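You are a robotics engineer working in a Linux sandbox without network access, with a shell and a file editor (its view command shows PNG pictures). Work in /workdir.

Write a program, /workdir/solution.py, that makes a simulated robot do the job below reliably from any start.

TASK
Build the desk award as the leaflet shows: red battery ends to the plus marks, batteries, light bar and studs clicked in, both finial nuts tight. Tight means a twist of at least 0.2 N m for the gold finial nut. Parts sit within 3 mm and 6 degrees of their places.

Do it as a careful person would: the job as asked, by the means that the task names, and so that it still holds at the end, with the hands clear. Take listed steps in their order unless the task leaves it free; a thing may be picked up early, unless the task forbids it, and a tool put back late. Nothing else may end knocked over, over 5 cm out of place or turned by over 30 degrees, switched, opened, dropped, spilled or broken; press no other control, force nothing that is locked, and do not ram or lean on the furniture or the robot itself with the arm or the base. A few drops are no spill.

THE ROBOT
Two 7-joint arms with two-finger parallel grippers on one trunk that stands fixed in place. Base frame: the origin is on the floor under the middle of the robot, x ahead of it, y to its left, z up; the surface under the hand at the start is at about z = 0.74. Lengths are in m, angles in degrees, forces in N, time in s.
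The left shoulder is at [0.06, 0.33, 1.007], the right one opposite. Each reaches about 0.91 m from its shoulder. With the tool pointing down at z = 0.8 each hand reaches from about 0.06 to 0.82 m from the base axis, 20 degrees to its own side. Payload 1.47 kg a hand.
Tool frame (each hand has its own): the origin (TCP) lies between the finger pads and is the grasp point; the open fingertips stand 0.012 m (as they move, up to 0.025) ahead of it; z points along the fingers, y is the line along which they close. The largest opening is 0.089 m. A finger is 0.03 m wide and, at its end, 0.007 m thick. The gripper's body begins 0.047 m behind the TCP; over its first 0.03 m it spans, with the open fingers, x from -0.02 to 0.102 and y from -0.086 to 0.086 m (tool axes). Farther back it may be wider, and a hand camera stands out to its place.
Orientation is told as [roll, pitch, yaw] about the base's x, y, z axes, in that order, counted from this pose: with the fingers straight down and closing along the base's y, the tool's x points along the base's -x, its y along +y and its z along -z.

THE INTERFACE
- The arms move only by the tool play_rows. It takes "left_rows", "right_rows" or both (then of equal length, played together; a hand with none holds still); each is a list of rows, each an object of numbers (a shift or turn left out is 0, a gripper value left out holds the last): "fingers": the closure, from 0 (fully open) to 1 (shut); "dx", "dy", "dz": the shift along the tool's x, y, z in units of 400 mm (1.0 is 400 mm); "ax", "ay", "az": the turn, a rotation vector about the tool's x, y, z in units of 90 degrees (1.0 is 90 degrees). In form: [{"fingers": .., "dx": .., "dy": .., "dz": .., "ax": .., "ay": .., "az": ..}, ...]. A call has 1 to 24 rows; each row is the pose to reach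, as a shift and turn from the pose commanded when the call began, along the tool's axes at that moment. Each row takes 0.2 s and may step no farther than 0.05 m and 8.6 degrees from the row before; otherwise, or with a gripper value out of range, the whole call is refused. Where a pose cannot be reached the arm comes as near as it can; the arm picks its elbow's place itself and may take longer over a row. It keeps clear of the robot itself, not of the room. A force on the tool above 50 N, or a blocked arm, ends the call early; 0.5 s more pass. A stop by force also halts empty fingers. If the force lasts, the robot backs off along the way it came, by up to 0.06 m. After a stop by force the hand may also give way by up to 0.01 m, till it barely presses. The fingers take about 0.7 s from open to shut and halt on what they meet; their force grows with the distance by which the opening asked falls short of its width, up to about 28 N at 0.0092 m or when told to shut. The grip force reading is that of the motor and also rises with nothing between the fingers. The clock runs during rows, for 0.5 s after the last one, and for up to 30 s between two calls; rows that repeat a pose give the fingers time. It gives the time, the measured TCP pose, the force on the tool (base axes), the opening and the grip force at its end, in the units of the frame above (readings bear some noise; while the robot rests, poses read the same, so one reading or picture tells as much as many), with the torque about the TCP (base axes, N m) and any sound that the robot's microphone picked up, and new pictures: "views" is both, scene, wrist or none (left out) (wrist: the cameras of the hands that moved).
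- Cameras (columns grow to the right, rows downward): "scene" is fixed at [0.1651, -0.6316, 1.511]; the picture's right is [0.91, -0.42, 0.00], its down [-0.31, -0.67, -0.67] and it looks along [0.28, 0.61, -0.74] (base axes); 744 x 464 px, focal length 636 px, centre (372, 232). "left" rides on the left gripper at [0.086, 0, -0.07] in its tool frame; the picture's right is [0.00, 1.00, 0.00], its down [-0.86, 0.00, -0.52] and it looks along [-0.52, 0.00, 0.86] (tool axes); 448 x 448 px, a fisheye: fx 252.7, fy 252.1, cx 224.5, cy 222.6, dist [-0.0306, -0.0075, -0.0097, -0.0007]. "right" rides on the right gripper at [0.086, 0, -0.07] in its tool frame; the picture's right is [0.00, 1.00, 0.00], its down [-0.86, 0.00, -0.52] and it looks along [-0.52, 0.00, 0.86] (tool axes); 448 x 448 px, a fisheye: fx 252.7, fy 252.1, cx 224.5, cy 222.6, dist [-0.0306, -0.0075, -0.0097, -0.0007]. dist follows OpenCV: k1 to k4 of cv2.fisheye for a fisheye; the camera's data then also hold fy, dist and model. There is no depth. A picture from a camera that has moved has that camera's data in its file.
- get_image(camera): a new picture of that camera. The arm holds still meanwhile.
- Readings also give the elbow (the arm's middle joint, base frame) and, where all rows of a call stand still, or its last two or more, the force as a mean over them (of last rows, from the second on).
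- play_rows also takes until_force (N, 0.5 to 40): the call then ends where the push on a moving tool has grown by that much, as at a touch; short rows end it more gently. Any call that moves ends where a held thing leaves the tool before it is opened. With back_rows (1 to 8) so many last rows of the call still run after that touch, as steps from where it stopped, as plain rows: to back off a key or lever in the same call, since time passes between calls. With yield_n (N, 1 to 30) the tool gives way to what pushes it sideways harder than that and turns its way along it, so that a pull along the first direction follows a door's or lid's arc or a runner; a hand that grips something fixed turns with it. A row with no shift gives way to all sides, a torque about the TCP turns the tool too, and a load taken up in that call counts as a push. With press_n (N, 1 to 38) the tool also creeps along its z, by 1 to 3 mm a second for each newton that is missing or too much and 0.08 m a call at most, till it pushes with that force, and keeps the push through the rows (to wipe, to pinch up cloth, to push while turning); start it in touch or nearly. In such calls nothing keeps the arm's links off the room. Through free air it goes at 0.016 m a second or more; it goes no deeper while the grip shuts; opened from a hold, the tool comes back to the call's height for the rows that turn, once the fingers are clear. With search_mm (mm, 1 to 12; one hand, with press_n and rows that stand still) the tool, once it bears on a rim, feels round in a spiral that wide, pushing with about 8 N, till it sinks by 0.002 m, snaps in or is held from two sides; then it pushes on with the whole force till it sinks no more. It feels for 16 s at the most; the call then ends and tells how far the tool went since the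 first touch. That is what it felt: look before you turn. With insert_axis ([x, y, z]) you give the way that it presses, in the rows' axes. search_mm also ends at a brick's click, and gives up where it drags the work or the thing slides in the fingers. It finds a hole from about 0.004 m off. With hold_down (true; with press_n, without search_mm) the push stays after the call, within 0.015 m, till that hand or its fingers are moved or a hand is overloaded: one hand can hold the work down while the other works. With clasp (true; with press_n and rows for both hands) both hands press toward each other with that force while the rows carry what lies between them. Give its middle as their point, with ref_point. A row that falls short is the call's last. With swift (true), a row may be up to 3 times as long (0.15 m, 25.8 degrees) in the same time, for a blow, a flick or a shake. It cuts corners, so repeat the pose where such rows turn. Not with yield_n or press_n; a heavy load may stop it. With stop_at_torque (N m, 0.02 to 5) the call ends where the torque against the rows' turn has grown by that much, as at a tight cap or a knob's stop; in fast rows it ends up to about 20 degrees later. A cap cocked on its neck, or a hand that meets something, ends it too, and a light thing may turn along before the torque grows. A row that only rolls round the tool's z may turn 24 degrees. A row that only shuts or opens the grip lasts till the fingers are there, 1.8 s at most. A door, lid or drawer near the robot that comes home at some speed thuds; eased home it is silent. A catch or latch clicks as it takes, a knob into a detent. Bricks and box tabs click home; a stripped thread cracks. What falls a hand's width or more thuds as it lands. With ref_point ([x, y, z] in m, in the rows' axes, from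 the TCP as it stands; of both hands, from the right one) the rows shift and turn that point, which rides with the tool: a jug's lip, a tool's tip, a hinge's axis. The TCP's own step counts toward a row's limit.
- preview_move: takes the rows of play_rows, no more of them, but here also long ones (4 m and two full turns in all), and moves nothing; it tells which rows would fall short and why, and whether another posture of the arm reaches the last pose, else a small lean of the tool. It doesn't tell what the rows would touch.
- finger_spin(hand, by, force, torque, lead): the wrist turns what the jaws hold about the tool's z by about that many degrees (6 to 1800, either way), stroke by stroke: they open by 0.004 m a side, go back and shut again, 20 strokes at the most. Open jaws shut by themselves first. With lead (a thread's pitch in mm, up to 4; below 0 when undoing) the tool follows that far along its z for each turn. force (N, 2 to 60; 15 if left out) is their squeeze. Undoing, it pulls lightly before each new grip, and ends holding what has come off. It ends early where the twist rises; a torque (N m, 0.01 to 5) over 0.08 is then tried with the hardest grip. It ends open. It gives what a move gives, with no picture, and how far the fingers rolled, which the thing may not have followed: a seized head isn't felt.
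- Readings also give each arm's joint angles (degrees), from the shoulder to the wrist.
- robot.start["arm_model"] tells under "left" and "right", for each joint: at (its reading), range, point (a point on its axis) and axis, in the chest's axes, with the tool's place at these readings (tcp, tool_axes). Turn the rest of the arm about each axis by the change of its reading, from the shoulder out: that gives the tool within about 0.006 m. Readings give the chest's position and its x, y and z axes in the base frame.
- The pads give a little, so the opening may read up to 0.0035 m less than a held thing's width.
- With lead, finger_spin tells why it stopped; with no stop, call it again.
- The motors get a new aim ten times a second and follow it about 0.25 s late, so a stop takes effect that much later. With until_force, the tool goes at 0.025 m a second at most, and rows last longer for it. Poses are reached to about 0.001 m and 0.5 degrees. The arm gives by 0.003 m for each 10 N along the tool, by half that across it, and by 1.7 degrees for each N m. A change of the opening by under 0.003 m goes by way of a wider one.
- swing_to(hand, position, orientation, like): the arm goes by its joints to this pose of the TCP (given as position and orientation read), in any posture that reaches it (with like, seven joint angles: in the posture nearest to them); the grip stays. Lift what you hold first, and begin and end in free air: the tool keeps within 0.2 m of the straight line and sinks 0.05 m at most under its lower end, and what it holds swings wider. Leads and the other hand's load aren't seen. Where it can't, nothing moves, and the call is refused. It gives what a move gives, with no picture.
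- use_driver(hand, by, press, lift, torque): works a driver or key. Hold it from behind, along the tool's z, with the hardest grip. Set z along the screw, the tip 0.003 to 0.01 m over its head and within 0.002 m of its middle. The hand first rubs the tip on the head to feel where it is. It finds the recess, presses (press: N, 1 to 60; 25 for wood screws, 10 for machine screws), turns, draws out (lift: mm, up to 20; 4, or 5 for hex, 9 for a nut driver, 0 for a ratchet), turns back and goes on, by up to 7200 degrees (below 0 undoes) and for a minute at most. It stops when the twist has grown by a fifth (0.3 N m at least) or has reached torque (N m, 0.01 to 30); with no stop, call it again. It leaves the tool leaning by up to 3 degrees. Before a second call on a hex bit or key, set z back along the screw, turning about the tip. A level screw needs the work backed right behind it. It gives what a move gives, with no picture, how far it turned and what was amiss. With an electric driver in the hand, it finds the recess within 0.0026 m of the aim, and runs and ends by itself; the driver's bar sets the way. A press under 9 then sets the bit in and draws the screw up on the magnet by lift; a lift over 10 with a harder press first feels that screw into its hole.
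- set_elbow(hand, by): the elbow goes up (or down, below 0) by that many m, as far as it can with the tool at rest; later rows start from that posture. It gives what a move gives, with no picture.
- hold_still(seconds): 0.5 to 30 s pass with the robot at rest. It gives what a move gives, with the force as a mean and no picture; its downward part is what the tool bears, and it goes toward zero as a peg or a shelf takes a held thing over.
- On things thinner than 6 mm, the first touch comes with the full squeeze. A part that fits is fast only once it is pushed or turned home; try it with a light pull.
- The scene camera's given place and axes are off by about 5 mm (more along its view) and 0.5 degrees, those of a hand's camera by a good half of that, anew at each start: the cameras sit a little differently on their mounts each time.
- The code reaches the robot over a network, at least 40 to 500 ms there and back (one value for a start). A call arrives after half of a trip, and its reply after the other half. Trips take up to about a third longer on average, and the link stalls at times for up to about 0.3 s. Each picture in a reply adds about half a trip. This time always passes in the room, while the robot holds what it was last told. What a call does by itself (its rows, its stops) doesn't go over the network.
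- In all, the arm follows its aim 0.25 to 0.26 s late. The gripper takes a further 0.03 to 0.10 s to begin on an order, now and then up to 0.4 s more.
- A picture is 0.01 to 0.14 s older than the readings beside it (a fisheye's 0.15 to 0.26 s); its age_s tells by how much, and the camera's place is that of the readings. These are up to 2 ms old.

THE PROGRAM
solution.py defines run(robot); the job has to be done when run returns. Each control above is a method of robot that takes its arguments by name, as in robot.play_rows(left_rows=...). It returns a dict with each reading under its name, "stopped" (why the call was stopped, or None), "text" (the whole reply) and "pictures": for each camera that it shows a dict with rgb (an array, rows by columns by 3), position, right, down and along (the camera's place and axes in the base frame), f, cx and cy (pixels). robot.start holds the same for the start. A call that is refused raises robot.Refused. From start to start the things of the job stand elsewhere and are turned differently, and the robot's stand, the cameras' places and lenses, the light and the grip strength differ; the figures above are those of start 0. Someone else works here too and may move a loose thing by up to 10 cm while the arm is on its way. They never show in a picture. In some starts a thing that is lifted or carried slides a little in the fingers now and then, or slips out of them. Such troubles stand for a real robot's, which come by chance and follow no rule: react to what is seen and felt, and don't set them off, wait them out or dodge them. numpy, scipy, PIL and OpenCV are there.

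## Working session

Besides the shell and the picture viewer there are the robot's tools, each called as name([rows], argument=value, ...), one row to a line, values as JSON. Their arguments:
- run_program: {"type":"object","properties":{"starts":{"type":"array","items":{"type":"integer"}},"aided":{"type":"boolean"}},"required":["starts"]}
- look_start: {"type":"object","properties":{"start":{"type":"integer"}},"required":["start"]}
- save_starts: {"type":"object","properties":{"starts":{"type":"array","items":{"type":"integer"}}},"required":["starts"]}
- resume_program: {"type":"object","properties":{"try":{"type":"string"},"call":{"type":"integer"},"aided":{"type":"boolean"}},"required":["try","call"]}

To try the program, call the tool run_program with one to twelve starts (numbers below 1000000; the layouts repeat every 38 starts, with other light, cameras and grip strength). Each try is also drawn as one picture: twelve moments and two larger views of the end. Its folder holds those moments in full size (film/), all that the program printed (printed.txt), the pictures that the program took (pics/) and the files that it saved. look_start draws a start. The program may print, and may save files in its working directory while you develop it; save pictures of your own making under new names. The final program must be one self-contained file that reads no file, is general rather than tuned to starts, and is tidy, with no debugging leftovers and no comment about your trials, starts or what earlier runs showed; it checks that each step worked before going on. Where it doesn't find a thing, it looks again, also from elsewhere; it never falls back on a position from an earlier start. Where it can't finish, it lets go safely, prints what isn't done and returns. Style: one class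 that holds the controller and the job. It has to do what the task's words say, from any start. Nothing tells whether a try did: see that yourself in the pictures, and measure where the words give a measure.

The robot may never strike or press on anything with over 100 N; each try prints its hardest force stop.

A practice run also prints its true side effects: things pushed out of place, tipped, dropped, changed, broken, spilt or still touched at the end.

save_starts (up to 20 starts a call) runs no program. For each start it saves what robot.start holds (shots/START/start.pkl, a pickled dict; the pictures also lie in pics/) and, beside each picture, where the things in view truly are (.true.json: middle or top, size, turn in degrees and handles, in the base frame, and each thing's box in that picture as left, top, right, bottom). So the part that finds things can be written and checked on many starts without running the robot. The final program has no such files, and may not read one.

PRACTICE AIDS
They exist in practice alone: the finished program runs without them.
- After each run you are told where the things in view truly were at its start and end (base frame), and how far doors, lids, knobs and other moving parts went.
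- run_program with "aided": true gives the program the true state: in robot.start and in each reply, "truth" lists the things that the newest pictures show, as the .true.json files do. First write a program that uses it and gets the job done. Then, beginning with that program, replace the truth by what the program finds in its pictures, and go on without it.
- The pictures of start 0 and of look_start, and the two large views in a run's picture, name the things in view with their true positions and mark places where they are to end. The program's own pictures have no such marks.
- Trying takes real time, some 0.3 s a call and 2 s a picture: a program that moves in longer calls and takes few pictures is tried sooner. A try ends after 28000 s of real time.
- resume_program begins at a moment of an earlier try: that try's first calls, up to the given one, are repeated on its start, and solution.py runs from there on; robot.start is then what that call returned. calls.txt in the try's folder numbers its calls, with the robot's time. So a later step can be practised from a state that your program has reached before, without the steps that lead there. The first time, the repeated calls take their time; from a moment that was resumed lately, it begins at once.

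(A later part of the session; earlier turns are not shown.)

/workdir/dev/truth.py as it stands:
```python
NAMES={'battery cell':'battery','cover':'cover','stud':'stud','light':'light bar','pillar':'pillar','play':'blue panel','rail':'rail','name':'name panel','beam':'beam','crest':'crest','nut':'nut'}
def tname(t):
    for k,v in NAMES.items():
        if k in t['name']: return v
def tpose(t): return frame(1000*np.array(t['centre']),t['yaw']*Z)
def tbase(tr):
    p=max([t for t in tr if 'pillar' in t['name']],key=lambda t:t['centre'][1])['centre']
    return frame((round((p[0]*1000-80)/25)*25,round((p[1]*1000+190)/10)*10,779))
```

```bash
cd /workdir && cat src/c_plan.py
```

```text
    # ------------------------------------------------------------ planning

    def ground(self, points):
        """The height of the table, the mat or the base under the points."""
        x, y = (points[..., k] - self.base.pose[k, 3] for k in (0, 1))
        on_mat = (x > MAT[0][0]) & (x < MAT[0][1]) & (y > MAT[1][0]) & (y < MAT[1][1])
        return np.where((np.abs(x) < 56) & (np.abs(y) < 111), BASE_TOP, np.where(on_mat, MAT_TOP, TABLE_TOP))

    def relief(self, *left_out):
        """Height maps of the bench (1 mm cells, in tenths of a mm), with all things grown by each of the margins."""
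        layers = np.empty((len(MARGINS), *MAP_SIZE), np.uint16)
        if self.base.pose is None:
            layers[:, :560], layers[:, 560:] = 9400, 10200
            return layers

        def paint(heights, corners, height):
            cells = (corners[:, :2] - MAP_CORNER)[:, ::-1]
            cv2.fillConvexPoly(heights, cv2.convexHull(np.round(8 * cells).astype(np.int32)), int(10 * height), shift=3)

        def patch(xs, ys):
            return carry(self.base.pose, [(x, y, 0) for x in xs for y in ys])

        floor, heights = np.full(MAP_SIZE, 10 * TABLE_TOP, np.uint16), np.zeros(MAP_SIZE, np.uint16)
        paint(floor, patch(*MAT), MAT_TOP)
        for x in range(0, LEAFLET.run, 3):
            paint(heights, patch((LEAFLET.foot + x, LEAFLET.foot + LEAFLET.run + 30), LEAFLET.ys),
                  MAT_TOP + (x + 3) * LEAFLET.rise / LEAFLET.run)
        paint(heights, carry(self.base.pose, self.base.solid.blocks[0].corners), BASE_TOP)
        paint(heights, patch(around(-26, 62), (-100, 100)), BASE_TOP - 21)
        blocks = [carry(self.base.pose, block.corners) for block in self.tray.blocks + self.base.solid.blocks[2:]]
        blocks += [carry(thing.pose, block.corners) for thing in self.loose + self.placed if not self.is_among(thing, left_out)
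                   for block in thing.solid.blocks]
        for corners in sorted(blocks, key=lambda corners: corners[:, 2].max()):
            paint(heights, corners, corners[:, 2].max())
        for layer, margin in zip(layers, MARGINS):
            grown = cv2.dilate(heights, np.ones((2 * margin - 1,) * 2, np.uint8))
            layer[:] = cv2.max(cv2.add(grown, 10 * int(margin) - 5), cv2.add(floor, 8 if margin < 10 else 140))
        return layers

    @staticmethod
    def list_grips(kind):
        """Every tool pose, in the part's frame, with which the part can be held."""
        grips = []
        for way in kind.pinches:
            down = np.cross(way.axis, X) if way.axis[2] else -Z
            for angle in list(range(-180, 180, 15)) + [-8, 8]:
                approach = carry(frame(turn=angle * way.axis), down)
                askew = abs((angle + 45) % 90 - 45)
                for closing in (way.axis, -way.axis):
                    turned = np.eye(4)
                    turned[:3, :3] = np.stack([np.cross(closing, approach), closing, approach], 1)
                    grips += [
                        (moved(turned, spot + turned[:3, :3] @ (aside, 0, bite - tip_reach(way.width))), way.width,
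                         way.fitting and abs(angle) <= kind.tilts and not (aside and kind.centred),
                         0.3 * i + 0.9 * k + abs(aside) / (10 if askew > 10 else 5) + askew / 45 + 3 * (askew > 10 and bite < 1.2))
                        for i, spot in enumerate(way.spots) for k, bite in enumerate(way.bites)
                        for aside in (0, -7, 7, -11, 11)]
        poses, widths, fitting, costs = map(np.array, zip(*grips))
        return SimpleNamespace(poses=poses, widths=widths, fitting=fitting, costs=costs)

    def strain(self, hand, tools):
        """How awkward these tool poses are for an arm; infinite where it cannot take them."""
        along = tools[..., :3, 2]
        flange = tools[..., :3, 3] - 247 * along - SHOULDER[hand]
        forearm = flange - 200 * Z
        ahead = unit(forearm - np.sum(forearm * along, -1, keepdims=True) * along)
        reach = length(flange - 76 * ahead)
        twist = np.degrees(np.arccos(np.clip(np.sum(ahead * tools[..., :3, 0], -1), -1, 1)))
        bend = np.sum(unit(forearm) * along, -1)
        across = length(flange[..., :2] + (0, 2 * SHOULDER[hand][1]))
        column = length((carry(tools, [(0, -60, -50), (0, 60, -50), (0, 0, -227)]) - SHOULDER[hand])[..., :2]).min(-1)
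        cost = ((np.maximum(twist - 90, 0) / 30) ** 2 + twist / 400 + np.maximum(reach - 610, 0) / 15
                + np.maximum(165 - reach, 0) / 12 + np.maximum(bend - 0.85, 0) * 30 + np.maximum(290 - across, 0) / 20
                + np.maximum(-SIDE[hand] * tools[..., 1, 3] - 50, 0) / 100 + np.maximum(135 - column, 0) / 10)
        impossible = (reach > 641) | (reach < 125) | (twist > 138) | (flange[..., 0] < 40) | (across < 220) | (column < 100)
        return np.where(impossible, np.inf, cost + self.misgivings(hand, tools))

    def misgivings(self, hand, tools):
        """The cost of tool poses like those with which the present step has already gone wrong."""
        count = 0
        for failed in self.failed[hand]:
            near = length(tools[..., :3, 3] - failed[:3, 3]) < 60
            count += near * (0.5 + (np.sum(tools[..., :3, :3] * failed[:3, :3], (-1, -2)) > 2.8))
        return np.minimum(count ** 2 / 3, 8)

    @staticmethod
    def crowding(stop, tool, width):
        """The cost of the nearest obstacle as the hand comes and goes at a stop, and the opening to use there."""
        best = (np.inf, None)
        for penalty, spare in ((0, 18), (0.7, 12), (2, 7)) if stop.kind == 'take' else ((0, 9), (0.7, 5)):
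            opening = min(round(width + spare), round(WIDEST))
            points = carry(tool, hand_points(opening, round(width)))
            clear = leeway(stop.relief[:3], points) > 0
            if clear[0] and stop.kind != 'fit' and slant(-tool[:3, 2]) > 5:
                clear &= leeway(stop.relief[:3], np.vstack([points - back * tool[:3, 2] for back in (20, 45)])) > 0
            best = min(best, (penalty + (np.inf, 3, 0.8, 0)[clear.sum()], opening), key=lambda option: option[0])
            if best[0] <= penalty + 0.7:
                break
        return best

    @staticmethod
    def stop(poses, relief, kind, costs=0, allowed=True, above=45):
        """A place to 'take' a part, 'rest' it, 'offer' it to the other hand or 'fit' it: its poses there and what stands near."""
        return SimpleNamespace(poses=np.array(poses), relief=relief, kind=kind, costs=costs, allowed=allowed, above=above)

    def rough_costs(self, hand, stop, grips, widths):
        """The least that each grip can cost with each pose of a stop."""
        tilt = slant(-np.einsum('sij,gj->gsi', stop.poses[:, :3, :3], grips[:, :3, 2]))
        cost = np.full(tilt.shape, np.inf)
        for width in np.unique(widths):
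            pairs = np.argwhere((tilt < 66) & (widths == width)[:, None])
            for first in range(0, len(pairs), 2000):
                g, s = pairs[first:first + 2000].T
                tools = stop.poses[s] @ grips[g]
                strain = np.maximum(self.strain(hand, tools), self.strain(hand, moved(tools, stop.above * Z)))
                near = np.flatnonzero(np.isfinite(strain))
                points = carry(tools[near], hand_points(round(width + 5), round(width), True))
                near = near[leeway(stop.relief[:1], points)[0] > 0]
                cost[g[near], s[near]] = strain[near] + (tilt[g[near], s[near]] / (18 if stop.kind == 'fit' else 28)) ** 2
        return cost + stop.costs

    def choose(self, hand, part, stops, limit=30):
        """The cheapest grip that works at all the stops, with the part's pose and the opening at each, or None."""
        grips = self.grips[part.name]
        usable, costs = np.flatnonzero((grips.fitting | (stops[-1].kind != 'fit')) & stops[-1].allowed), []
        for stop in stops:
            cost = self.rough_costs(hand, stop, grips.poses[usable], grips.widths[usable])
            kept = np.isfinite(cost).any(1)
            usable, costs = usable[kept], [each[kept] for each in costs + [cost]]
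        own = grips.costs[usable]
        hopes, best, patience = own + sum(cost.min(1) for cost in costs), None, 300
        for g in np.argsort(hopes):
            if hopes[g] > limit or patience <= 0:
                break
            patience -= 12 if best else 1
            plan = SimpleNamespace(hand=hand, part=part, stops=stops, grip=grips.poses[usable[g]], cost=own[g],
                                   width=grips.widths[usable[g]], poses=[], openings=[], which=[])
            if gap(hand_boxes(plan.width + 2), plan.grip, part.solid.cloud) < 0.3:
                continue
            for stop, cost in zip(stops, costs):
                least, opening, which = np.inf, None, 0
                for s in np.argsort(cost[g])[:12]:
                    if cost[g, s] < least - 0.3 and plan.cost < limit:
                        extra, width = self.crowding(stop, stop.poses[s] @ plan.grip, plan.width)
                        if cost[g, s] + extra < least:
                            least, opening, which = cost[g, s] + extra, width, s
                plan.cost += least
                plan.poses.append(stop.poses[which])
                plan.openings.append(opening)
                plan.which.append(which)
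            if plan.cost < limit:
                best, limit = plan, plan.cost - 0.2
        return best

    def source(self, part, relief, pose=None):
        """The stop where a part lies; where room is short, a long part may be gripped a little askew."""
        pose, alike = part.pose if pose is None else pose, self.kit[part.name].alike
        rolls = (0, -8, 8, -16, 16) if len(alike) < 3 else (0,)
        poses = [pose @ twin @ frame(turn=roll * X) for twin in alike for roll in rolls]
        return self.stop(poses, relief, 'take', np.tile(np.abs(rolls) / 2, len(alike)))

    def twin_nearest(self, part, pose, target):
        """Of the poses in which a part looks as it does in this one, the nearest to the target."""
        return min((pose @ twin for twin in self.kit[part.name].alike), key=lambda twin: length(turn_of(inverse(twin) @ target)))

    def seat(self, step, relief):
        """The stop at a part's place in the award."""
        kind = self.kit[step[0]]
        poses = [self.goal(step) @ twin @ frame(turn=roll * X) for twin in kind.alike for roll in kind.rolls]
        return self.stop(poses, relief, 'fit', above=self.entry(step) + 14)

    def goal(self, step):
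        return self.base.pose @ frame(step[1], step[2] * Z)

    def entry(self, step):
        """How far above its place a part first meets what guides it there."""
        bottom = step[1][2] + self.kit[step[0]].solid.bounds[0, 2]
        mouth = {'battery': -3, 'cover': 0, 'stud': 18, 'light bar': 0, 'pillar': 137, 'beam': 137, 'crest': 129, 'nut': 137}
        return mouth.get(step[0], 115) - bottom

    def resting_poses(self, part, turned, relief):
        """Poses in which the part, turned so, can be set down on free and level spots between the arms."""
        room = 2 * cv2.distanceTransform((relief[0, ::2, ::2] < 10 * MAT_TOP + 15).astype(np.uint8), cv2.DIST_L2, 5)
        spots = np.array([(x, y, 0.0) for x in range(250, 600, 14) for y in range(-420, 421, 14)])
        poses = []
        for yaw in range(0, 360, 30):
            turn = frame(turn=yaw * Z) @ turned
            corners = carry(turn, part.solid.corners)
            places = spots[:, None] + carry(turn, part.solid.skin[::len(part.solid.skin) // 40])
            cells = ((places[..., :2] - MAP_CORNER) / 2).astype(int)
            space = room[cells[..., 0], cells[..., 1]].min(1)
            rim = spots[:, None] + [corners.min(0) - 10, corners.max(0) + 10]
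            heights = self.ground(rim)
            inward = rim[:, 0, 0] - self.base.pose[0, 3] - MAT[0][0]
            good = (heights[:, 0] == heights[:, 1]) & (space > 14) & (inward > 0)
            merit = np.minimum(space, 50) + np.minimum(inward, 60) / 4 - np.abs(spots[:, 1]) / 12 - np.abs(spots[:, 0] - 350) / 15
            for _ in range(4):
                if good.any():
                    best = np.flatnonzero(good)[merit[good].argmax()]
                    poses.append(moved(turn, spots[best] + (heights[best, 0] - corners[:, 2].min()) * Z))
                    good &= length(spots - spots[best]) > 90
        return np.array(poses).reshape(-1, 4, 4)

    def rest(self, part, relief, turns, costs):
        """The stop for setting a part down turned in one of these ways, each at its cost."""
        poses = [self.resting_poses(part, turn, relief) for turn in turns]
        return self.stop(np.vstack(poses), relief, 'rest', np.repeat(costs, list(map(len, poses))).astype(float))

    def plan_relay(self, step, part):
        """Plans that set the part down, to stand upright where one of the arms can then take it to its place."""
        relief, kind = self.relief(part), self.kit[part.name]
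        source, seat, plans = self.source(part, relief), self.seat(step, relief), []
        tilts = np.unique(np.array([0, 0.5, 1]) * kind.rights_itself * (slant(part.pose[:3, 2]) > 45))
        across = unit(sum(way.axis for way in kind.pinches))
        rest = self.rest(part, relief, [frame(turn=tilt * across) for tilt in tilts], tilts / 10)
        for second in HANDS:
            if not self.choose(second, part, [seat]):
                continue
            handy = [tool_pose(spot + 80 * Z, bearing(spot - SHOULDER[second])) for spot in rest.poses[:, :3, 3]]
            for first in HANDS:
                stop = self.stop(rest.poses, relief, 'rest', rest.costs + self.strain(second, np.array(handy).reshape(-1, 4, 4)))
                for _ in range(4):
                    plan = self.choose(first, part, [source, stop])
                    onward = plan and self.choose(second, part, [self.source(part, relief, self.settled(part, plan.poses[1])), seat])
                    if onward:
                        plan.cost += onward.cost + 3
                        plans.append(plan)
                    if not plan or onward and onward.cost < 6:
                        break
                    stop = self.stop(stop.poses, relief, 'rest', np.where(np.arange(len(handy)) == plan.which[1], np.inf, stop.costs))
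        return plans

    def settled(self, part, pose):
        """The pose after the part has dropped level on to the side that is nearly down."""
        axis = np.abs(pose[2, :3]).argmax()
        level = pose @ frame(turn=turn_between(np.eye(3)[axis] * np.sign(pose[2, axis]), pose[2, :3]))
        level[2, 3] = self.resting_height(part.solid, level)
        return level

    def plan_shift(self, part):
        """Plans that put a part down in the open, as near to upright as it can be turned and will then stay."""
        relief, turns, costs = self.relief(part), [frame(), moved(part.pose, -part.pose[:3, 3])], [0, 20]
        for turn in [frame(turn=90 * axis) for axis in (X, -X, Y, -Y, 2 * X)]:
            size = np.ptp(carry(turn, part.solid.corners), axis=0)
            if size[2] < 3.6 * size[:2].min():
                turns.append(turn)
                costs.append(6 - 12 * round(turn[2, 2]))
        rest = self.rest(part, relief, turns, costs)
        rest.poses, rest.costs = np.vstack([rest.poses, moved(rest.poses, 3 * Z)]), np.append(rest.costs, rest.costs + 8)
        return list(filter(None, [self.choose(hand, part, [self.source(part, relief), rest], 45) for hand in HANDS]))

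    def plan_clearing(self, part):
        """Plans that move away a loose part which keeps the fingers from this one."""
        for other in sorted(self.loose, key=lambda other: length((other.pose - part.pose)[:3, 3]))[1:4]:
            source = self.source(part, self.relief(part, other))
            near = length(carry(part.pose, part.solid.edge)[:, None] - carry(other.pose, other.solid.edge[::4])).min() < 100
            plans = near and any(self.choose(hand, part, [source]) for hand in HANDS) and self.plan_shift(other)
            if plans:
                return plans
        return []

    def plan_offer(self, part):
        """Plans that hold a long part out by one end, so that the other hand can take it a quarter turn further round."""
        grips, relief = self.grips[part.name].poses, self.relief(part)
        by_an_end = (np.abs(grips[:, 0, 3]) > 32) & (np.abs(grips[:, 0, 2]) < 0.2) & (grips[:, 2, 2] > -0.5)
        plans = []
        for hand in HANDS:
            poses = [frame(MEETING, SIDE[hand] * roll * X) @ twin for roll in (45, 135) for twin in half_turns(Z)]
            offer = self.stop(poses, relief, 'offer', np.array([3, 3, 9, 9]), by_an_end, 0)
            plans.append(self.choose(hand, part, [self.source(part, relief), offer]))
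        return list(filter(None, plans))

    def plan_taking(self, offer):
        """A plan for the other hand to take an offered part by its free end and set it down, or None."""
        grips, relief, pose = self.grips[offer.part.name].poses, self.relief(), offer.poses[1]
        turned = frame(turn=-45 * SIDE[offer.hand] * X) @ moved(pose, -pose[:3, 3])
        apart = (np.abs(grips[:, 0, 3] - offer.grip[0, 3]) > 62) & (grips[:, :3, 2] @ turned[2, :3] < -0.98)
        rests = self.resting_poses(offer.part, turned, relief)
        return self.choose(OTHER[offer.hand], offer.part, [self.stop([pose], relief, 'take', above=0),
                                                           self.stop(rests, relief, 'rest', allowed=apart)])

    def plan(self, step, parts):
        """How to go on with a step: fit one of the parts at once, or first set it down where that can be done."""
        plans = []
        for part in parts:
            relief = self.relief(part)
            stops = [self.source(part, relief), self.seat(step, relief)]
            plans += filter(None, [self.choose(hand, part, stops) for hand in HANDS])
        for part in parts:
            if min((plan.cost for plan in plans), default=np.inf) > 11:
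                plans += self.plan_relay(step, part)
        for part in parts:
            if not plans and abs(part.pose[2, 0]) < 0.5 and part.pose[2, 2] < 0.7:
                plans += self.plan_offer(part)
            plans = plans or self.plan_shift(part) or self.plan_clearing(part)
        return min(plans, key=lambda plan: plan.cost, default=None)
```

```bash
cd /workdir && cat src/b_motion.py src/g_hold.py
```

```text
class AwardBuilder:
    """Finds the parts, plans the grips and builds the award; a setback is raised as RuntimeError."""

    def __init__(self, robot):
        self.robot = robot
        self.state = robot.start
        self.kit = kit()
        self.base = SimpleNamespace(name='base', solid=award_base(), pose=None)
        self.tray, self.leaflet = tray(), leaflet()
        self.loose, self.placed, self.spots = [], [], []
        self.held = dict.fromkeys(HANDS)
        self.mount = {hand: np.zeros(6) for hand in HANDS}
        self.cast = dict.fromkeys(HANDS)
        self.random = np.random.default_rng(0)
        self.grips = {name: self.list_grips(kind) for name, kind in self.kit.items()}
        self.heard = ''
        self.failed = {hand: [] for hand in HANDS}
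        self.intent = None

    # ------------------------------------------------------------ moving

    def call(self, control, **arguments):
        reply = getattr(self.robot, control)(**arguments)
        if 'left_position' in reply:
            self.state = reply
        self.heard += ' %s' % reply.get('heard', '')
        return reply

    def tool(self, hand):
        pose = frame(1000 * np.array(self.state[hand + '_position']))
        turn = Rotation.from_euler('xyz', self.state[hand + '_orientation'], degrees=True)
        pose[:3, :3] = turn.as_matrix() * (-1, 1, -1)
        return pose

    def opening(self, hand):
        return float(np.clip(1000 * self.state[hand + '_grip_width'], 0, WIDEST))

    def play(self, hand, poses, opening=None, stride=45, **options):
        """Takes the tool through the poses along straight lines and returns the last reply."""
        poses, views = list(poses), options.pop('views', None)
        while poses:
            here = last = self.tool(hand)
            rows = []
            while poses and len(rows) < 24:
                shift, turn = poses[0][:3, 3] - last[:3, 3], turn_of(inverse(last) @ poses[0])
                count = math.ceil(max(length(shift) / stride, length(turn) / 8, 1) - 1e-6)
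                last = poses.pop(0) if count == 1 else moved(last @ frame(turn=turn / count), shift / count)
                step = inverse(here) @ last
                values = [*step[:3, 3] / 400, *turn_of(step) / 90]
                rows.append(dict(zip(('dx', 'dy', 'dz', 'ax', 'ay', 'az'), map(float, values))))
                if opening is not None:
                    rows[-1]['fingers'] = float(np.clip(1 - opening / WIDEST, 0, 1))
            if views and not poses:
                options['views'] = views
            reply = self.call('play_rows', **{hand + '_rows': rows}, **options)
            headway = inverse(here) @ self.tool(hand)
            if reply['stopped'] or poses and length(headway[:3, 3]) + length(turn_of(headway)) < 1:
                break
        return reply

    def go(self, hand, poses, opening=None, **options):
        """Plays a move through free air and makes sure that it has arrived."""
        reply = self.play(hand, poses, opening, **options)
        if reply['stopped']:
            raise RuntimeError(reply['stopped'])
        miss = inverse(self.tool(hand)) @ poses[-1]
        if length(miss[:3, 3]) > 15 or length(turn_of(miss)) > 5:
            self.failed[hand].append(poses[-1])
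            raise RuntimeError('the %s arm falls short' % hand)
        return reply

    def settle(self, hand, target, within=0.35):
        for _ in range(4):
            miss = inverse(self.tool(hand)) @ target
            if np.abs(miss[:3, 3]).max() < within and np.abs(turn_of(miss)).max() < within:
                break
            self.go(hand, [target] * 3, stride=15)

    def twist(self, hand):
        """The heading of the camera, counted from straight away from the shoulder, as the wrist is wound."""
        tool = self.tool(hand)
        joint = SIDE[hand] * self.state[hand + '_joint angles'][6]
        return joint + wrap(heading_and_lean(tool)[0] - bearing(tool[:3, 3] - SHOULDER[hand]) - joint)

    def arc(self, hand, target):
        """Poses from here to the target that go round the shoulder and never wind the wrist past its stop."""
        ends = []
        for pose in (self.tool(hand), target):
            heading, lean = heading_and_lean(pose)
            out = pose[:3, 3] - SHOULDER[hand]
            ends.append(np.array([length(out[:2]), bearing(out), out[2], wrap(heading - bearing(out)), *lean]))
        ends[0][3] = self.twist(hand)
        change = ends[1] - ends[0]
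        distance = math.hypot(change[0], math.radians(change[1]) * max(ends[0][0], ends[1][0]))
        count = math.ceil(max(distance / 40, (abs(change[1] + change[3]) + length(change[4:])) / 7.5, 1))
        return [tool_pose(SHOULDER[hand] + carry(frame(turn=around_z * Z), (radius, 0, z)), around_z + twist, lean)
                for radius, around_z, z, twist, *lean in np.linspace(*ends, count + 1)]

    def outline(self, hand, opening=None):
        """Points on the hand and on what it holds, in the tool's frame."""
        now, load = round(self.opening(hand)), self.held[hand]
        then = now if opening is None else round(opening)
        points = hand_points(max(now, then), min(now, then))
        return np.vstack([points, carry(load.grip, load.solid.cloud)]) if load else points

    def travel(self, hand, target, opening=None, **options):
        """Goes to the target over whatever stands in the way, rising and sinking upright at the ends."""
        relief, points, way = self.relief()[-1:], self.outline(hand, opening), self.arc(hand, target)
        needed = np.array([pose[2, 3] - min(0, leeway(relief, carry(pose, points))[0]) for pose in way])
        apart = np.abs(np.subtract.outer(range(len(way)), range(len(way))))
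        heights = (needed - 22 * np.maximum(apart - (len(way) > 3), 0)).max(1)
        over = [moved(pose, (height - pose[2, 3]) * Z) for pose, height in zip(way, heights)]
        if abs(self.state[hand + '_joint angles'][2]) > 22:
            self.go(hand, [over[0]] * 2)
            self.call('set_elbow', hand=hand, by=0.3)
        elif heights[0] > way[0][2, 3] + 1:
            over.insert(0, over[0])
        if heights[-1] > target[2, 3] + 1:
            drop = heights[-1] - target[2, 3]
            over += [moved(target, rest * Z) for rest in np.linspace(drop, 0, math.ceil(drop / 25) + 1)]
        return self.go(hand, over[1:] + [target] * 3, opening, **options)

    def park(self, hand):
        rest = tool_pose(REST[hand], 0)
        if length(self.tool(hand)[:3, 3] - rest[:3, 3]) > 40:
            self.travel(hand, rest)

    def unwind(self, hand):
        """Brings an arm whose shoulder has wound up back to its usual posture, high over the bench."""
        if np.abs(self.state[hand + '_joint angles'])[[0, 2]].max() > 110:
            self.play(hand, [moved(self.tool(hand), (REST[hand][2] + 30 - self.tool(hand)[2, 3]) * Z)])
            if self.tool(hand)[2, 3] > REST[hand][2] - 20:
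                self.call('swing_to', hand=hand, position=(REST[hand] / 1000).tolist(), orientation=[0, 0, 180],
                          like=[-30, -35, 0, 137, 0, 77, -30])

    def use(self, hand):
        """Gets an arm ready for work and the other one out of its way."""
        self.park(OTHER[hand])
        self.unwind(hand)


    # ------------------------------------------------------------ taking and setting down

    def study(self, step):
        """A plan for the step whose part has just been measured from close by."""
        for _ in range(4):
            self.seek(step[0])
            parts = [part for part in self.loose if part.name == step[0]]
            parts = [part for part in parts if self.sits(step, part, 12, 8)] or parts
            plan = self.intent = self.plan(step, parts)
            if not plan:
                for part in parts:
                    self.review(self.views_over(part.pose[:3, 3]), part)
                continue
            self.use(plan.hand)
            views = self.close_views(plan.hand, plan.poses[0] @ plan.grip, plan.openings[0])
            self.review(views, plan.part)
            shift, turn = self.misfit(plan.part, plan.poses[0])
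            as_thought = self.is_among(plan.part, self.loose) and length(shift) < 10 and turn < 25
            if as_thought and self.shows(views[-1], plan.part) and not (self.spots and self.missing()):
                relief = self.relief(plan.part)
                stops = [self.source(plan.part, relief), SimpleNamespace(**{**vars(plan.stops[1]), 'relief': relief})]
                plan = self.choose(plan.hand, plan.part, stops, plan.cost + 5)
                if plan:
                    plan.views, self.intent = views, plan
                    return plan
        raise RuntimeError('no way is seen to take the %s' % step[0])

    def pick(self, plan):
        hand, part, tool = plan.hand, plan.part, plan.poses[0] @ plan.grip
        self.travel(hand, tool @ frame(-25 * Z), plan.openings[0])
        view = self.reach_round(plan)
        part.pose = self.twin_nearest(part, part.pose, plan.poses[0])
        if not self.shows(view, part):
            raise RuntimeError('the %s is not between the fingers' % part.name)
        self.fit_edges(part, plan.views + [view], FIRM, (3, 2, 1.5))
        self.grasp(plan)
        self.forget(part)

    def reach_round(self, plan):
        """Slides the open fingers gently round the part and returns a picture from there."""
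        hand, tool = plan.hand, plan.poses[0] @ plan.grip
        reply = self.play(hand, [tool @ frame(-8 * Z), tool @ frame(-4 * Z), tool], stride=5, until_force=5)
        if reply['stopped'] and carry(inverse(self.tool(hand)), tool[:3, 3])[2] > 3.5:
            raise RuntimeError('the fingers meet something on their way to the %s' % plan.part.name)
        if not reply['stopped']:
            self.settle(hand, tool, 0.6)
        return self.look(hand)

    def grasp(self, plan):
        hand, part = plan.hand, plan.part
        self.play(hand, [self.tool(hand)] * 4, opening=0)
        if not -4 < self.opening(hand) - plan.width < 2.5:
            raise RuntimeError('the fingers have not closed on the %s' % part.name)
        planned, seen = inverse(plan.grip), inverse(self.tool(hand)) @ part.pose
        part.grip = self.slid(planned, *(seen - planned)[[0, 2], 3], turn_of(seen @ plan.grip)[1])
        part.width, self.held[hand] = plan.width, part

    def hand_over(self, offer):
        """Passes the held part to the other hand and returns that hand's plan."""
        giver, part, taking = offer.hand, offer.part, self.plan_taking(offer)
        if not taking:
            raise RuntimeError('the %s cannot be passed on' % part.name)
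        self.hover(giver, offer.poses[1], 0)
        self.settle(giver, offer.poses[1] @ inverse(part.grip), 0.6)
        tool = taking.poses[0] @ taking.grip
        try:
            self.travel(taking.hand, tool @ frame(-70 * Z), taking.openings[0])
            self.go(taking.hand, [tool @ frame(-25 * Z)] * 2, stride=15)
            part.pose = self.tool(giver) @ part.grip
            self.fit_edges(part, [self.reach_round(taking)], FIRM, (3, 2, 1.5))
            self.grasp(taking)
        except RuntimeError:
            self.withdraw(taking.hand, taking.openings[0])
            raise
        self.held[giver], self.intent = None, taking
        taking.poses[0], taking.openings[0] = taking.poses[1], taking.openings[1]
        self.withdraw(giver, offer.openings[1] + 8)
        return taking

    def withdraw(self, hand, opening):
        self.play(hand, [self.tool(hand)] * 4, opening)
        self.back_off(hand, 70)
        self.park(hand)

    @staticmethod
    def slid(grip, x, z, turn):
        """A part's pose in the hand after it has slid along the pads and turned on them."""
        return frame(grip[:3, 3] + (x, 0, z), turn * Y) @ moved(grip, -grip[:3, 3])

    def gauge(self, hand, view):
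        """Measures in a picture how the held part now sits between the fingers."""
        load, axes = self.held[hand], view.tool[:3, :3]
        if self.opening(hand) < load.width - 4.5:
            raise RuntimeError('the %s has slipped out' % load.name)
        load.pose = known = view.tool @ load.grip
        clues = self.clues([view], load.solid, load)

        def merit(poses, points):
            backed, _, filled = backing(load.solid, poses, clues, 2 * points)[:, 0]
            slides = (poses - known)[:, :3, 3] @ axes
            return backed / np.sqrt(filled + 50) * (1 - np.sum((slides / (40, 1, 70)) ** 2, 1))

        def jolt(poses, spread):
            grips, noise = inverse(view.tool) @ poses, self.random.normal(0, spread, (len(poses), 3))
            return view.tool @ np.array([self.slid(grip, *slide) for grip, slide in zip(grips, noise * (1, 1.5, 1.5))])

        likeliest = self.climb(jolt(np.tile(known, (300, 1, 1)), 3), merit, jolt, (1.2, 0.6))[0]
        firm, slipped = (SimpleNamespace(solid=load.solid, pose=pose) for pose in (known, likeliest))
        self.fit_edges(firm, [view], (0.4, 1, 0.4, 0.3, 0.7, 0.5), (3, 2, 1.5), axes)
        self.fit_edges(slipped, [view], (2, 1, 4, 0.3, 4, 0.5), (4, 3, 2, 1.5), axes, prior=known)
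        seen = inverse(view.tool) @ (slipped if slipped.fit > firm.fit + 0.1 else firm).pose
        load.grip = self.slid(load.grip, *(seen - load.grip)[[0, 2], 3], turn_of(seen @ inverse(load.grip))[1])

    def hover(self, hand, pose, height):
        """Brings the held part over a pose and measures its seat in the hand there."""
        self.gauge(hand, self.look(hand, moved(pose, height * Z) @ inverse(self.held[hand].grip)))

    def height_over(self, hand, pose):
        return (self.tool(hand) @ self.held[hand].grip - pose)[2, 3]

    def line_up(self, hand, pose, heights):
        """Brings the held part down over a pose in short steps, each of which makes up for the arm's last error."""
        for height in heights:
            if self.play(hand, [moved(pose, height * Z) @ inverse(self.held[hand].grip)], until_force=4)['stopped']:
                break

    def sink(self, hand, pose, edges=(0,), force=5):
        """Lowers the held part till it touches or is past a pose, slowly near the heights where it may meet an edge."""
        here, poses = self.tool(hand), []
        start = height = self.height_over(hand, pose)
        while height > -4:
            height -= force / 2.5 if min(abs(height - 2 - edge) for edge in edges) < 5 else 5
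            poses.append(moved(here, (height - start) * Z))
        if poses:
            self.play(hand, poses, until_force=force)

    def let_go(self, hand, opening):
        """Opens the hand and returns the part, posed where it was held."""
        part, self.held[hand] = self.held[hand], None
        part.pose = self.tool(hand) @ part.grip
        self.loose.append(part)
        self.play(hand, [self.tool(hand)] * 4, opening)
        return part

    def back_off(self, hand, distance=45, **options):
        """Draws the empty hand back along its fingers."""
        return self.play(hand, [self.tool(hand) @ frame(-distance * Z)] * 3, stride=12, **options)

    def set_down(self, hand, pose, opening, height=25):
        self.hover(hand, pose, height)
        self.line_up(hand, pose, (12, 7))
        self.sink(hand, pose, force=3)
        part = self.let_go(hand, opening)
        if self.kit[part.name].rights_itself:
            part.pose = self.settled(part, part.pose)
        self.back_off(hand)
```

```bash
cd /workdir && cat src/h_fit.py src/i_job.py src/z_run.py; cat dev/t_tr.py; cat dev/mk.sh; ls dev; ls
```

```text
    # ------------------------------------------------------------ fitting

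    def press(self, hand, force, turn=0, **options):
        """Pushes straight down with this force, turning clockwise meanwhile if asked."""
        here = self.tool(hand)
        turned = frame(here[:3, 3], -turn * Z) @ moved(here, -here[:3, 3])
        down = [float(part) for part in -here[2, :3]]
        return self.play(hand, [here] * 5 + [turned] * 2, press_n=force, insert_axis=down, **options)

    def has_clicked(self):
        return self.heard.rfind('snap') > self.heard.rfind('pop')

    def place_of(self, step, part):
        return self.twin_nearest(part, self.goal(step), part.pose)

    def misfit(self, part, pose):
        """How far a part is shifted and turned from a pose, leaving aside turns that make no difference."""
        turn = turn_of(inverse(self.twin_nearest(part, pose, part.pose)) @ part.pose) * (1 - self.kit[part.name].spins)
        return (part.pose - pose)[:3, 3], np.abs(turn).max()

    def sits(self, step, part, height, aside=4.5):
        """Whether a part is in its place, or straight over it by no more than this height."""
        shift, turn = self.misfit(part, self.goal(step))
        return length(shift[:2]) < aside and shift[2] < height and turn < 10

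    def insert(self, step, plan):
        """Lowers the held part into its place, and starts afresh from above if it does not find the way in."""
        hand, seat, kind, entry = plan.hand, plan.poses[1], self.kit[step[0]], self.entry(step)
        taken = plan.part.grip
        for _ in range(2):
            self.hover(hand, seat, entry + 14)
            doubt = max(0, (plan.part.grip - taken)[2, 3])
            lower = self.slide_in if kind.in_grooves else self.edge_in if any(kind.rolls) else self.drop_in
            if lower(hand, seat, entry, doubt):
                return
            self.play(hand, [moved(self.tool(hand), (entry + 14 - self.height_over(hand, seat)) * Z)], stride=8)
        raise RuntimeError('the %s does not go in' % step[0])

    def drop_in(self, hand, seat, entry, doubt):
        """Lowers a part, feeling round where it meets an edge; it may be held higher than it seems by the doubt."""
        kind = self.kit[self.held[hand].name]
        self.line_up(hand, seat, entry + np.array([11, 8, 6, 4]))
        for searches in range(4):
            fast = kind.clicks and self.has_clicked()
            guided = searches and 'sank' in (self.press(hand, 10, search_mm=2 + searches)['stopped'] or '')
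            self.sink(hand, seat, (0, entry))
            if kind.clicks:
                self.press(hand, kind.clicks)
            if fast or self.height_over(hand, seat) + (0 if searches else doubt) <= kind.slack:
                return True
            if guided and not kind.clicks and self.height_over(hand, seat) <= kind.slack + 7:
                self.gauge(hand, self.look(hand))
                if self.height_over(hand, seat) <= kind.slack or searches > 1:
                    return True
        return kind.clicks and self.has_clicked()

    def edge_in(self, hand, seat, entry, doubt):
        """Dips the lower edge of a part that is held aslant into its slot, slides it up to the slot's wall, and lowers the rest."""
        downhill = unit(seat[:3, 2] * (1, 1, 0))
        for along in (0, -1.5, 1.5, -3, 3):
            self.line_up(hand, seat @ frame(along * X), entry + np.array([9, 7, 5, 4]))
            self.sink(hand, seat, (0, entry), 3)
            touch = self.height_over(hand, seat)
            if touch + doubt > 2.5:
                self.play(hand, [moved(self.tool(hand), 3.5 * downhill)], stride=0.5, until_force=2.5)
                self.sink(hand, seat, force=3.5)
            height = self.height_over(hand, seat)
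            if self.has_clicked() or height + doubt < 3.2 or height < min(touch - 2.2, entry - 1):
                return True
        return False

    def slide_in(self, hand, seat, entry, doubt):
        """Lowers a long part into both grooves, too lightly to turn it between the pads.

        An end that meets a pillar shows in the wrist's torque, and the next try is made further from that pillar.
        """
        mouth, offset = moved(seat, entry * Z), np.zeros(3)
        self.line_up(hand, mouth, (11, 8))
        for sidestep in (0, 0, 1.5, 0, 0, -3, 0, 0, 0):
            self.line_up(hand, mouth @ frame(offset), (6, 4.5, 3))
            self.sink(hand, seat, (0, entry), 2.5)
            if self.height_over(hand, mouth) + doubt > -5:
                self.press(hand, 3)
            if self.height_over(hand, mouth) + doubt < -5:
                self.sink(hand, seat, force=3.5)
                if self.height_over(hand, seat) + doubt > 1.8:
                    self.press(hand, 6)
                    self.sink(hand, seat, force=3.5)
                return self.height_over(hand, seat) < 8
            force, torque = (np.dot(self.state['%s_wrist_%s' % (hand, reading)], seat[:3, 1]) for reading in ('force', 'torque'))
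            offset = np.clip(offset + (1.4 * np.sign(torque), sidestep + force / 2, 0), -3, 3)
        return False

    def push_home(self, hand, part):
        """Presses on a part with shut fingertips till it, or the light bar under it, clicks; returns pictures of it."""
        top = part.pose[:3, 3] + (carry(part.pose, part.solid.corners)[:, 2].max() - part.pose[2, 3] + tip_reach(0)) * Z
        stop = self.stop([], self.relief(part), 'fit')
        tools = [tool_pose(top, heading) for heading in range(0, 360, 10)]
        tool = min(tools, key=lambda tool: self.strain(hand, tool) + self.crowding(stop, tool, 0)[0])
        self.travel(hand, moved(tool, 12 * Z), 0)
        self.settle(hand, moved(tool, 6 * Z), 0.6)
        self.play(hand, [moved(tool, -8 * Z)], stride=2.5, until_force=5)
        for force in (14, 22, 30):
            if not self.has_clicked():
                self.press(hand, force)
        self.back_off(hand, 25)
        return self.close_views(hand, tool, 40)

    def screw(self, hand, seat):
        """Runs the held nut down its rod and tightens it."""
        self.press(hand, 4, turn=50)
        turned = 0
        while turned < 3600:
            reply = self.call('finger_spin', hand=hand, by=600, force=15, torque=TIGHT, lead=THREAD_PITCH)
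            turned += abs(reply.get('fingers rolled', 600))
            if 'rose to the torque' in (reply['stopped'] or ''):
                return
            if 'nothing' in (reply['stopped'] or ''):
                break
            here = self.tool(hand)
            self.settle(hand, tool_pose((*seat[:2, 3], here[2, 3]), heading_and_lean(here)[0]))
        raise RuntimeError('the nut does not tighten')

    def fit(self, step, plan):
        """Puts the part in its place unless it is there, makes it fast, and checks it."""
        hand, part, kind, views = plan.hand, plan.part, self.kit[step[0]], plan.views
        there = self.sits(step, part, kind.slack + (1.5 if kind.clicks else 0.4))
        if not there or step[0] == 'nut':
            self.pick(plan)
            if not there:
                self.insert(step, plan)
            if step[0] == 'nut':
                self.screw(hand, plan.poses[1])
            self.let_go(hand, max(plan.openings[1], self.opening(hand)))
            tool = self.tool(hand)
            views = [self.look(hand), self.view_of(hand, self.back_off(hand, 40, views='wrist'))]
            views.insert(0, self.side_view(hand, tool, None))
        if (kind.clicks or kind.in_grooves) and not self.has_clicked():
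            self.check(step, part, views, 7)
            views = self.push_home(hand, part)
            if kind.clicks and not self.has_clicked():
                raise RuntimeError('the %s does not click in' % step[0])
        self.check(step, part, views, 3 if kind.clicks else 2.2)
        self.forget(part)
        self.placed.append(part)
        self.intent = None

    def check(self, step, part, views, height):
        """Measures a part that has been let go and makes sure that it sits in its place, or no higher than this over it."""
        place = self.place_of(step, part)
        trials = [SimpleNamespace(solid=part.solid, pose=place @ shift) for shift in [frame()] + shifts(7)]
        fits = [self.fit_edges(trial, views, (1.5, 1.5, 1.5, 2, 2, 2), (5, 4, 3, 2, 1.5), instead_of=part) for trial in trials]
        fits[0] += 0.15
        part.pose = trials[np.argmax(fits)].pose
        if not self.shows(views[-1], part) or not self.sits(step, part, height):
            raise RuntimeError('the %s does not sit in its place' % step[0])

    # ------------------------------------------------------------ the job

    def survey(self):
        """Finds the base, learns from it how the cameras sit on the hands, and finds the parts."""
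        views = [view for hand in HANDS for view in self.survey_views(hand)]
        self.cast = {hand: mat_tint([view for view in views if view.hand == hand]) for hand in HANDS}
        if self.find_base(views) < 0.3:
            self.base.pose = None
            raise RuntimeError('the base is not to be seen')
        views += [view for hand in HANDS[::-1] for view in self.base_views(hand)]
        self.fit_edges(self.base, views, (10, 10, 0.1, 0.01, 0.01, 1), (4, 3, 2, 2, 1.5, 1.5), mounts=True)
        self.gather(views)

    def seek(self, name):
        """Looks for lost parts where they were last known, and all over the bench if none of this kind is left."""
        while self.spots and self.missing():
            self.review(self.views_over(self.spots.pop()))
        self.spots = []
        for hand in HANDS[::SIDE['left' if name in ('cover', 'rail', 'name panel', 'blue panel') else 'right']]:
            if not any(part.name == name for part in self.loose):
                self.review(self.survey_views(hand))
        for x, y in ((-170, 0), (0, 0), (-130, 300), (-130, -300), (120, 330), (60, -450)):
            if not any(part.name == name for part in self.loose):
                self.review(self.views_over(carry(self.base.pose, (x, y, -30))))

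    def recover(self):
        """After a setback: puts back what is still in hand, notes what is lost, and gets the hand clear."""
        plan = self.intent
        if not plan:
            return
        hand, load = plan.hand, self.held[plan.hand]
        self.failed[hand] += [pose @ plan.grip for pose in plan.poses]
        if load:
            self.play(hand, [self.tool(hand)] * 4, opening=0)
        if load and self.opening(hand) > load.width - 4.5:
            self.set_down(hand, plan.poses[0], plan.openings[0], 70)
        else:
            self.held[hand] = None
            self.spots += [self.tool(hand)[:3, 3]] if load else []
            self.play(hand, [self.tool(hand)] * 4, max(plan.openings[1], self.opening(hand)))
            self.back_off(hand)
        self.intent = None

    def carry_out(self, step):
        """Does one step of the leaflet, trying again after setbacks."""
        self.failed, trouble = {hand: [] for hand in HANDS}, None
        if self.kit[step[0]].clicks:
            self.heard = ''
        for _ in range(12):
            try:
                self.recover()
                plan = self.study(step)
                if plan.stops[1].kind == 'fit' or self.sits(step, plan.part, 3):
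                    return self.fit(step, plan)
                self.pick(plan)
                if plan.stops[1].kind == 'offer':
                    plan = self.hand_over(plan)
                self.set_down(plan.hand, plan.poses[1], plan.openings[1])
                self.intent = None
            except (RuntimeError, self.robot.Refused) as setback:
                trouble = setback
                self.note(step, setback)
        raise RuntimeError(trouble or 'the %s cannot be brought to its place' % step[0])

    def note(self, step, setback):
        print('Setback with the %s: %s' % (step[0], str(setback).split(';')[0]))

    def build(self):
        try:
            self.survey()
            while len(self.placed) < len(STEPS):
                self.carry_out(STEPS[len(self.placed)])
            print('The award is built.' if self.has_clicked() else 'Not done: a part has come unclicked under the others.')
        except (RuntimeError, self.robot.Refused) as trouble:
            print('Stopped: %s. Not done: %s.' % (trouble, ', '.join(step[0] for step in STEPS[len(self.placed):])))
        for tidy_up in [self.recover] + [functools.partial(self.park, hand) for hand in HANDS]:
            try:
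                tidy_up()
            except (RuntimeError, self.robot.Refused) as trouble:
                print('The hands are not both free and at rest: %s' % trouble)


def run(robot):
    AwardBuilder(robot).build()
exec(open('/workdir/dev/ld.py').read())
b,v=moment(22,208,98); step=STEPS[5]
part=[p for p in b.loose if p.name=='stud' and p.pose[1,3]>-170][0]
b.failed={h:[] for h in HANDS}
relief=b.relief(part)
G=b.grips['stud']
grip=inverse(part.pose)@v.tool
pl=b.choose('right',part,[b.source(part,relief),b.seat(step,relief)]); print(pl.cost,pl.openings,[heading_and_lean(q@pl.grip) for q in pl.poses])
seat=b.seat(step,relief)
for s in seat.poses:
    T=s@pl.grip; print(round(heading_and_lean(T)[0]),b.crowding(seat,T,24),round(float(b.strain('right',T)),1))
    if abs(heading_and_lean(T)[0]-108)<20: S=s
b.forget(part); part.grip=inverse(pl.grip); b.held['right']=part
b.tool=lambda h:v.tool; b.state={'right_joint angles':[69,-14,0,168,3,37,28],'right_grip_width':.024}
def go(hand,poses,opening=None,**k):
    rods=[carry(b.base.pose,bl.corners) for bl in b.base.solid.blocks[2:]]
    rod=np.vstack([np.linspace(c.mean(0)*(1,1,0)+779*Z,c.mean(0)*(1,1,0)+916*Z,60) for c in rods])
    for i,p in enumerate(poses): print(i+1,p[:3,3].round(),round(heading_and_lean(p)[0]),heading_and_lean(p)[1].round(),'rod gap %.1f'%(gap(hand_boxes(24),p,rod)-2.75))
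b.go=go
b.travel('right',moved(S,(b.entry(step)+14)*Z)@pl.grip)
#!/bin/bash
# mk.sh [epilogue]  -> solution.py
cd /workdir
if [ -z "$1" ]; then cat src/[a-z]_*.py > solution.py
else (echo "import os; os.environ['OMP_NUM_THREADS']=os.environ['OPENBLAS_NUM_THREADS']='1'"; cat src/[a-y]_*.py dev/devbase.py dev/epi_$1.py; [ -n "$2" ] && echo "ONLY=$2") > solution.py; fi
python -m py_compile solution.py && wc -l solution.py
cam.py
chk.py
devbase.py
ed.py
epi_data.py
epi_elb.py
epi_job.py
epi_pop.py
exp_drift.py
exp_near.py
exp_slide.py
fit0.py
fitbase.py
ins.py
ld.py
mk.sh
mo.py
par.sh
pv.py
rep.sh
step.sh
t_cal.py
t_cal2.py
t_case.py
t_case2.py
t_chk.py
t_close.py
t_col.py
t_dbg.py
t_dbg2.py
t_dim.py
t_face.py
t_find.py
t_fix.py
t_geom.py
t_j.py
t_lb.py
t_lb2.py
t_lb3.py
t_lb4.py
t_lb5.py
t_lb6.py
t_near.py
t_near2.py
t_nut.py
t_plan.py
t_plan2.py
t_plan3.py
t_re.py
t_refine.py
t_shown.py
t_tr.py
t_train.py
t_why.py
t_x.py
truth.py
vw.py
vz.py
__pycache__
dev
pics
runs
shots
solution.py
src
start0
tmp
```

```bash
cd /workdir && cat src/d_look.py; grep -n "thud\|STEP\|Setback" runs/022_start208/printed.txt | cut -c1-200 | head -40; cat dev/devbase.py | head -80
```

```text
    # ------------------------------------------------------------ taking pictures

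    def view_of(self, hand, reply):
        picture = reply['pictures'][hand]
        u, _, vt = np.linalg.svd(np.array([picture['right'], picture['down'], picture['along']], float).T)
        pose = frame(1000 * np.array(picture['position']))
        pose[:3, :3] = u @ vt
        rgb = np.array(picture['rgb'], np.uint8)
        view = SimpleNamespace(
            hand=hand, rgb=rgb, smooth=cv2.GaussianBlur(rgb.astype(np.float32), (0, 0), 0.6), odds=None, masks={},
            nominal=pose, tool=self.tool(hand), opening=self.opening(hand), focal=np.array([picture['f'], picture['fy']]),
            centre=np.array([picture['cx'], picture['cy']]) - 0.5, bend=np.array(picture['dist']))
        self.aim([view])
        return view

    def look(self, hand, pose=None, opening=None):
        """A picture of the hand's camera, from this tool pose or from where the hand stands."""
        if pose is None:
            return self.view_of(hand, self.go(hand, [self.tool(hand)] * 2, views='wrist'))
        return self.view_of(hand, self.travel(hand, pose, opening, views='wrist'))

    @staticmethod
    def camera_at(position, heading, pitch=0):
        """The tool pose that has its camera at this place; at a pitch of 31 the camera looks straight down."""
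        tool = tool_pose((0, 0, 0), heading) @ frame(turn=pitch * Y)
        return moved(tool, position - carry(tool, CAMERA))

    def raised(self, hand, tool, relief, opening=None):
        """The pose, lifted as far as it takes to keep hand and load well clear of everything."""
        return moved(tool, -min(0, leeway(relief[-1:], carry(tool, self.outline(hand, opening)))[0]) * Z)

    def survey_views(self, hand):
        self.use(hand)
        side = SIDE[hand]
        return [self.look(hand, self.camera_at(np.array([x, y * side, 1090]), heading * side, pitch), WIDEST)
                for x, y, heading, pitch in ((300, 470, 90, 5), (390, 400, 0, 10), (520, 380, 0, 22), (510, 130, 0, 22), (370, 130, 0, 15))]

    def base_views(self, hand):
        """Pictures of the base from three sides and two heights, which show how the camera sits on the hand."""
        self.use(hand)
        middle, relief, views = self.base.pose[:3, 3], self.relief(), []
        outward = bearing(middle - SHOULDER[hand])
        for heading, height, back in ((outward - 105, 1030, 50), (0, 915, 20), (outward + 105, 1030, 50)):
            for nearer in range(0, 200, 20):
                place = middle + carry(frame(turn=heading * Z), back * X) - carry(frame(turn=outward * Z), nearer * X)
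                tool = self.raised(hand, self.camera_at(np.array([*place[:2], height]), heading), relief)
                if self.strain(hand, tool) < 3:
                    views.append(self.look(hand, tool))
                    break
        return views

    def side_view(self, hand, tool, opening):
        """A picture of what lies at a tool pose, from the side of the way in."""
        relief = self.relief()
        hover = self.raised(hand, tool @ frame(-45 * Z), relief, opening)
        level = frame(turn=heading_and_lean(tool)[0] * Z)
        asides = [self.raised(hand, moved(hover, carry(level, shift)), relief, opening)
                  for shift in ((-50, 75, 15), (-50, -75, 15), (0, 85, 15), (0, -85, 15), (-70, 0, 10), (40, 50, 25), (40, -50, 25))]
        aside = min(enumerate(asides), key=lambda pair: pair[0] / 4 + pair[1][2, 3] / 30 + self.strain(hand, pair[1]))[1]
        return self.look(hand, aside, opening)

    def close_views(self, hand, tool, opening):
        """Two pictures of what lies at a tool pose: one from the side, one from just short of it."""
        hover = self.raised(hand, tool @ frame(-45 * Z), self.relief(), opening)
        return [self.side_view(hand, tool, opening), self.look(hand, hover, opening)]

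    def views_over(self, spot):
        """Pictures of a spot and its surroundings from three sides."""
        hand = HANDS[int(spot[1] < 0)]
        self.use(hand)
        relief, views = self.relief(), []
        for around_z in (0, 120, 240):
            place = np.clip(spot + carry(frame(turn=around_z * Z), 75 * X), (300, -560, 1010), (700, 560, 1010))
            outward = bearing(place - SHOULDER[hand])
            tools = [self.raised(hand, self.camera_at(place, outward + twist, 15), relief, WIDEST) for twist in (0, -50, 50)]
            tool = min(tools, key=lambda tool: self.strain(hand, tool) + carry(inverse(tool), spot)[0] / -100)
            if np.isfinite(self.strain(hand, tool)):
                views.append(self.look(hand, tool, WIDEST))
        return views

import os, pickle, time, traceback
exec(open('/workdir/dev/truth.py').read())
LOG=open('log.txt','w')
def log(*a):
    LOG.write(' '.join(str(np.round(x,1).tolist()) if isinstance(x,(np.ndarray,np.floating,float)) else str(x) for x in a)+'\n'); LOG.flush()
class Dev(AwardBuilder):
    def __init__(s,robot):
        s.n=0; s.tag=''; s.nv=0; s.vf=open('views.pkl','wb'); s.truth=robot.start.get('truth')
        s.number=int(os.getcwd().split('start')[-1].split('_')[0])
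        super().__init__(robot)
    def call(s,control,**k):
        s.n+=1
        r=super().call(control,**k)
        extra={a:v for a,v in r.items() if not a.startswith(('left_','right_','chest','left j','right j','stopped')) and a not in ('text','t','truth','pictures','taken','stops so far','head pan, tilt')}
        if extra or r['stopped'] and 'as was asked' not in r['stopped']: log('   >>',s.n,control,(r['stopped'] or '')[:110],str(extra)[:260])
        return r
    def view_of(s,hand,reply):
        v=super().view_of(hand,reply); v.number=s.nv; s.nv+=1
        d={k:x for k,x in v.__dict__.items() if k not in('smooth','odds','masks')}; d.update(rgb=cv2.imencode('.png',v.rgb,[cv2.IMWRITE_PNG_COMPRESSION,1])[1],tag=s.tag,call=s.n,truth=reply.get('truth'),joints=s.state[hand+'_joint angles'],t=s.state['t'])
        v.truth=reply.get('truth')
        pickle.dump(d,s.vf); s.vf.flush()
        return v
```

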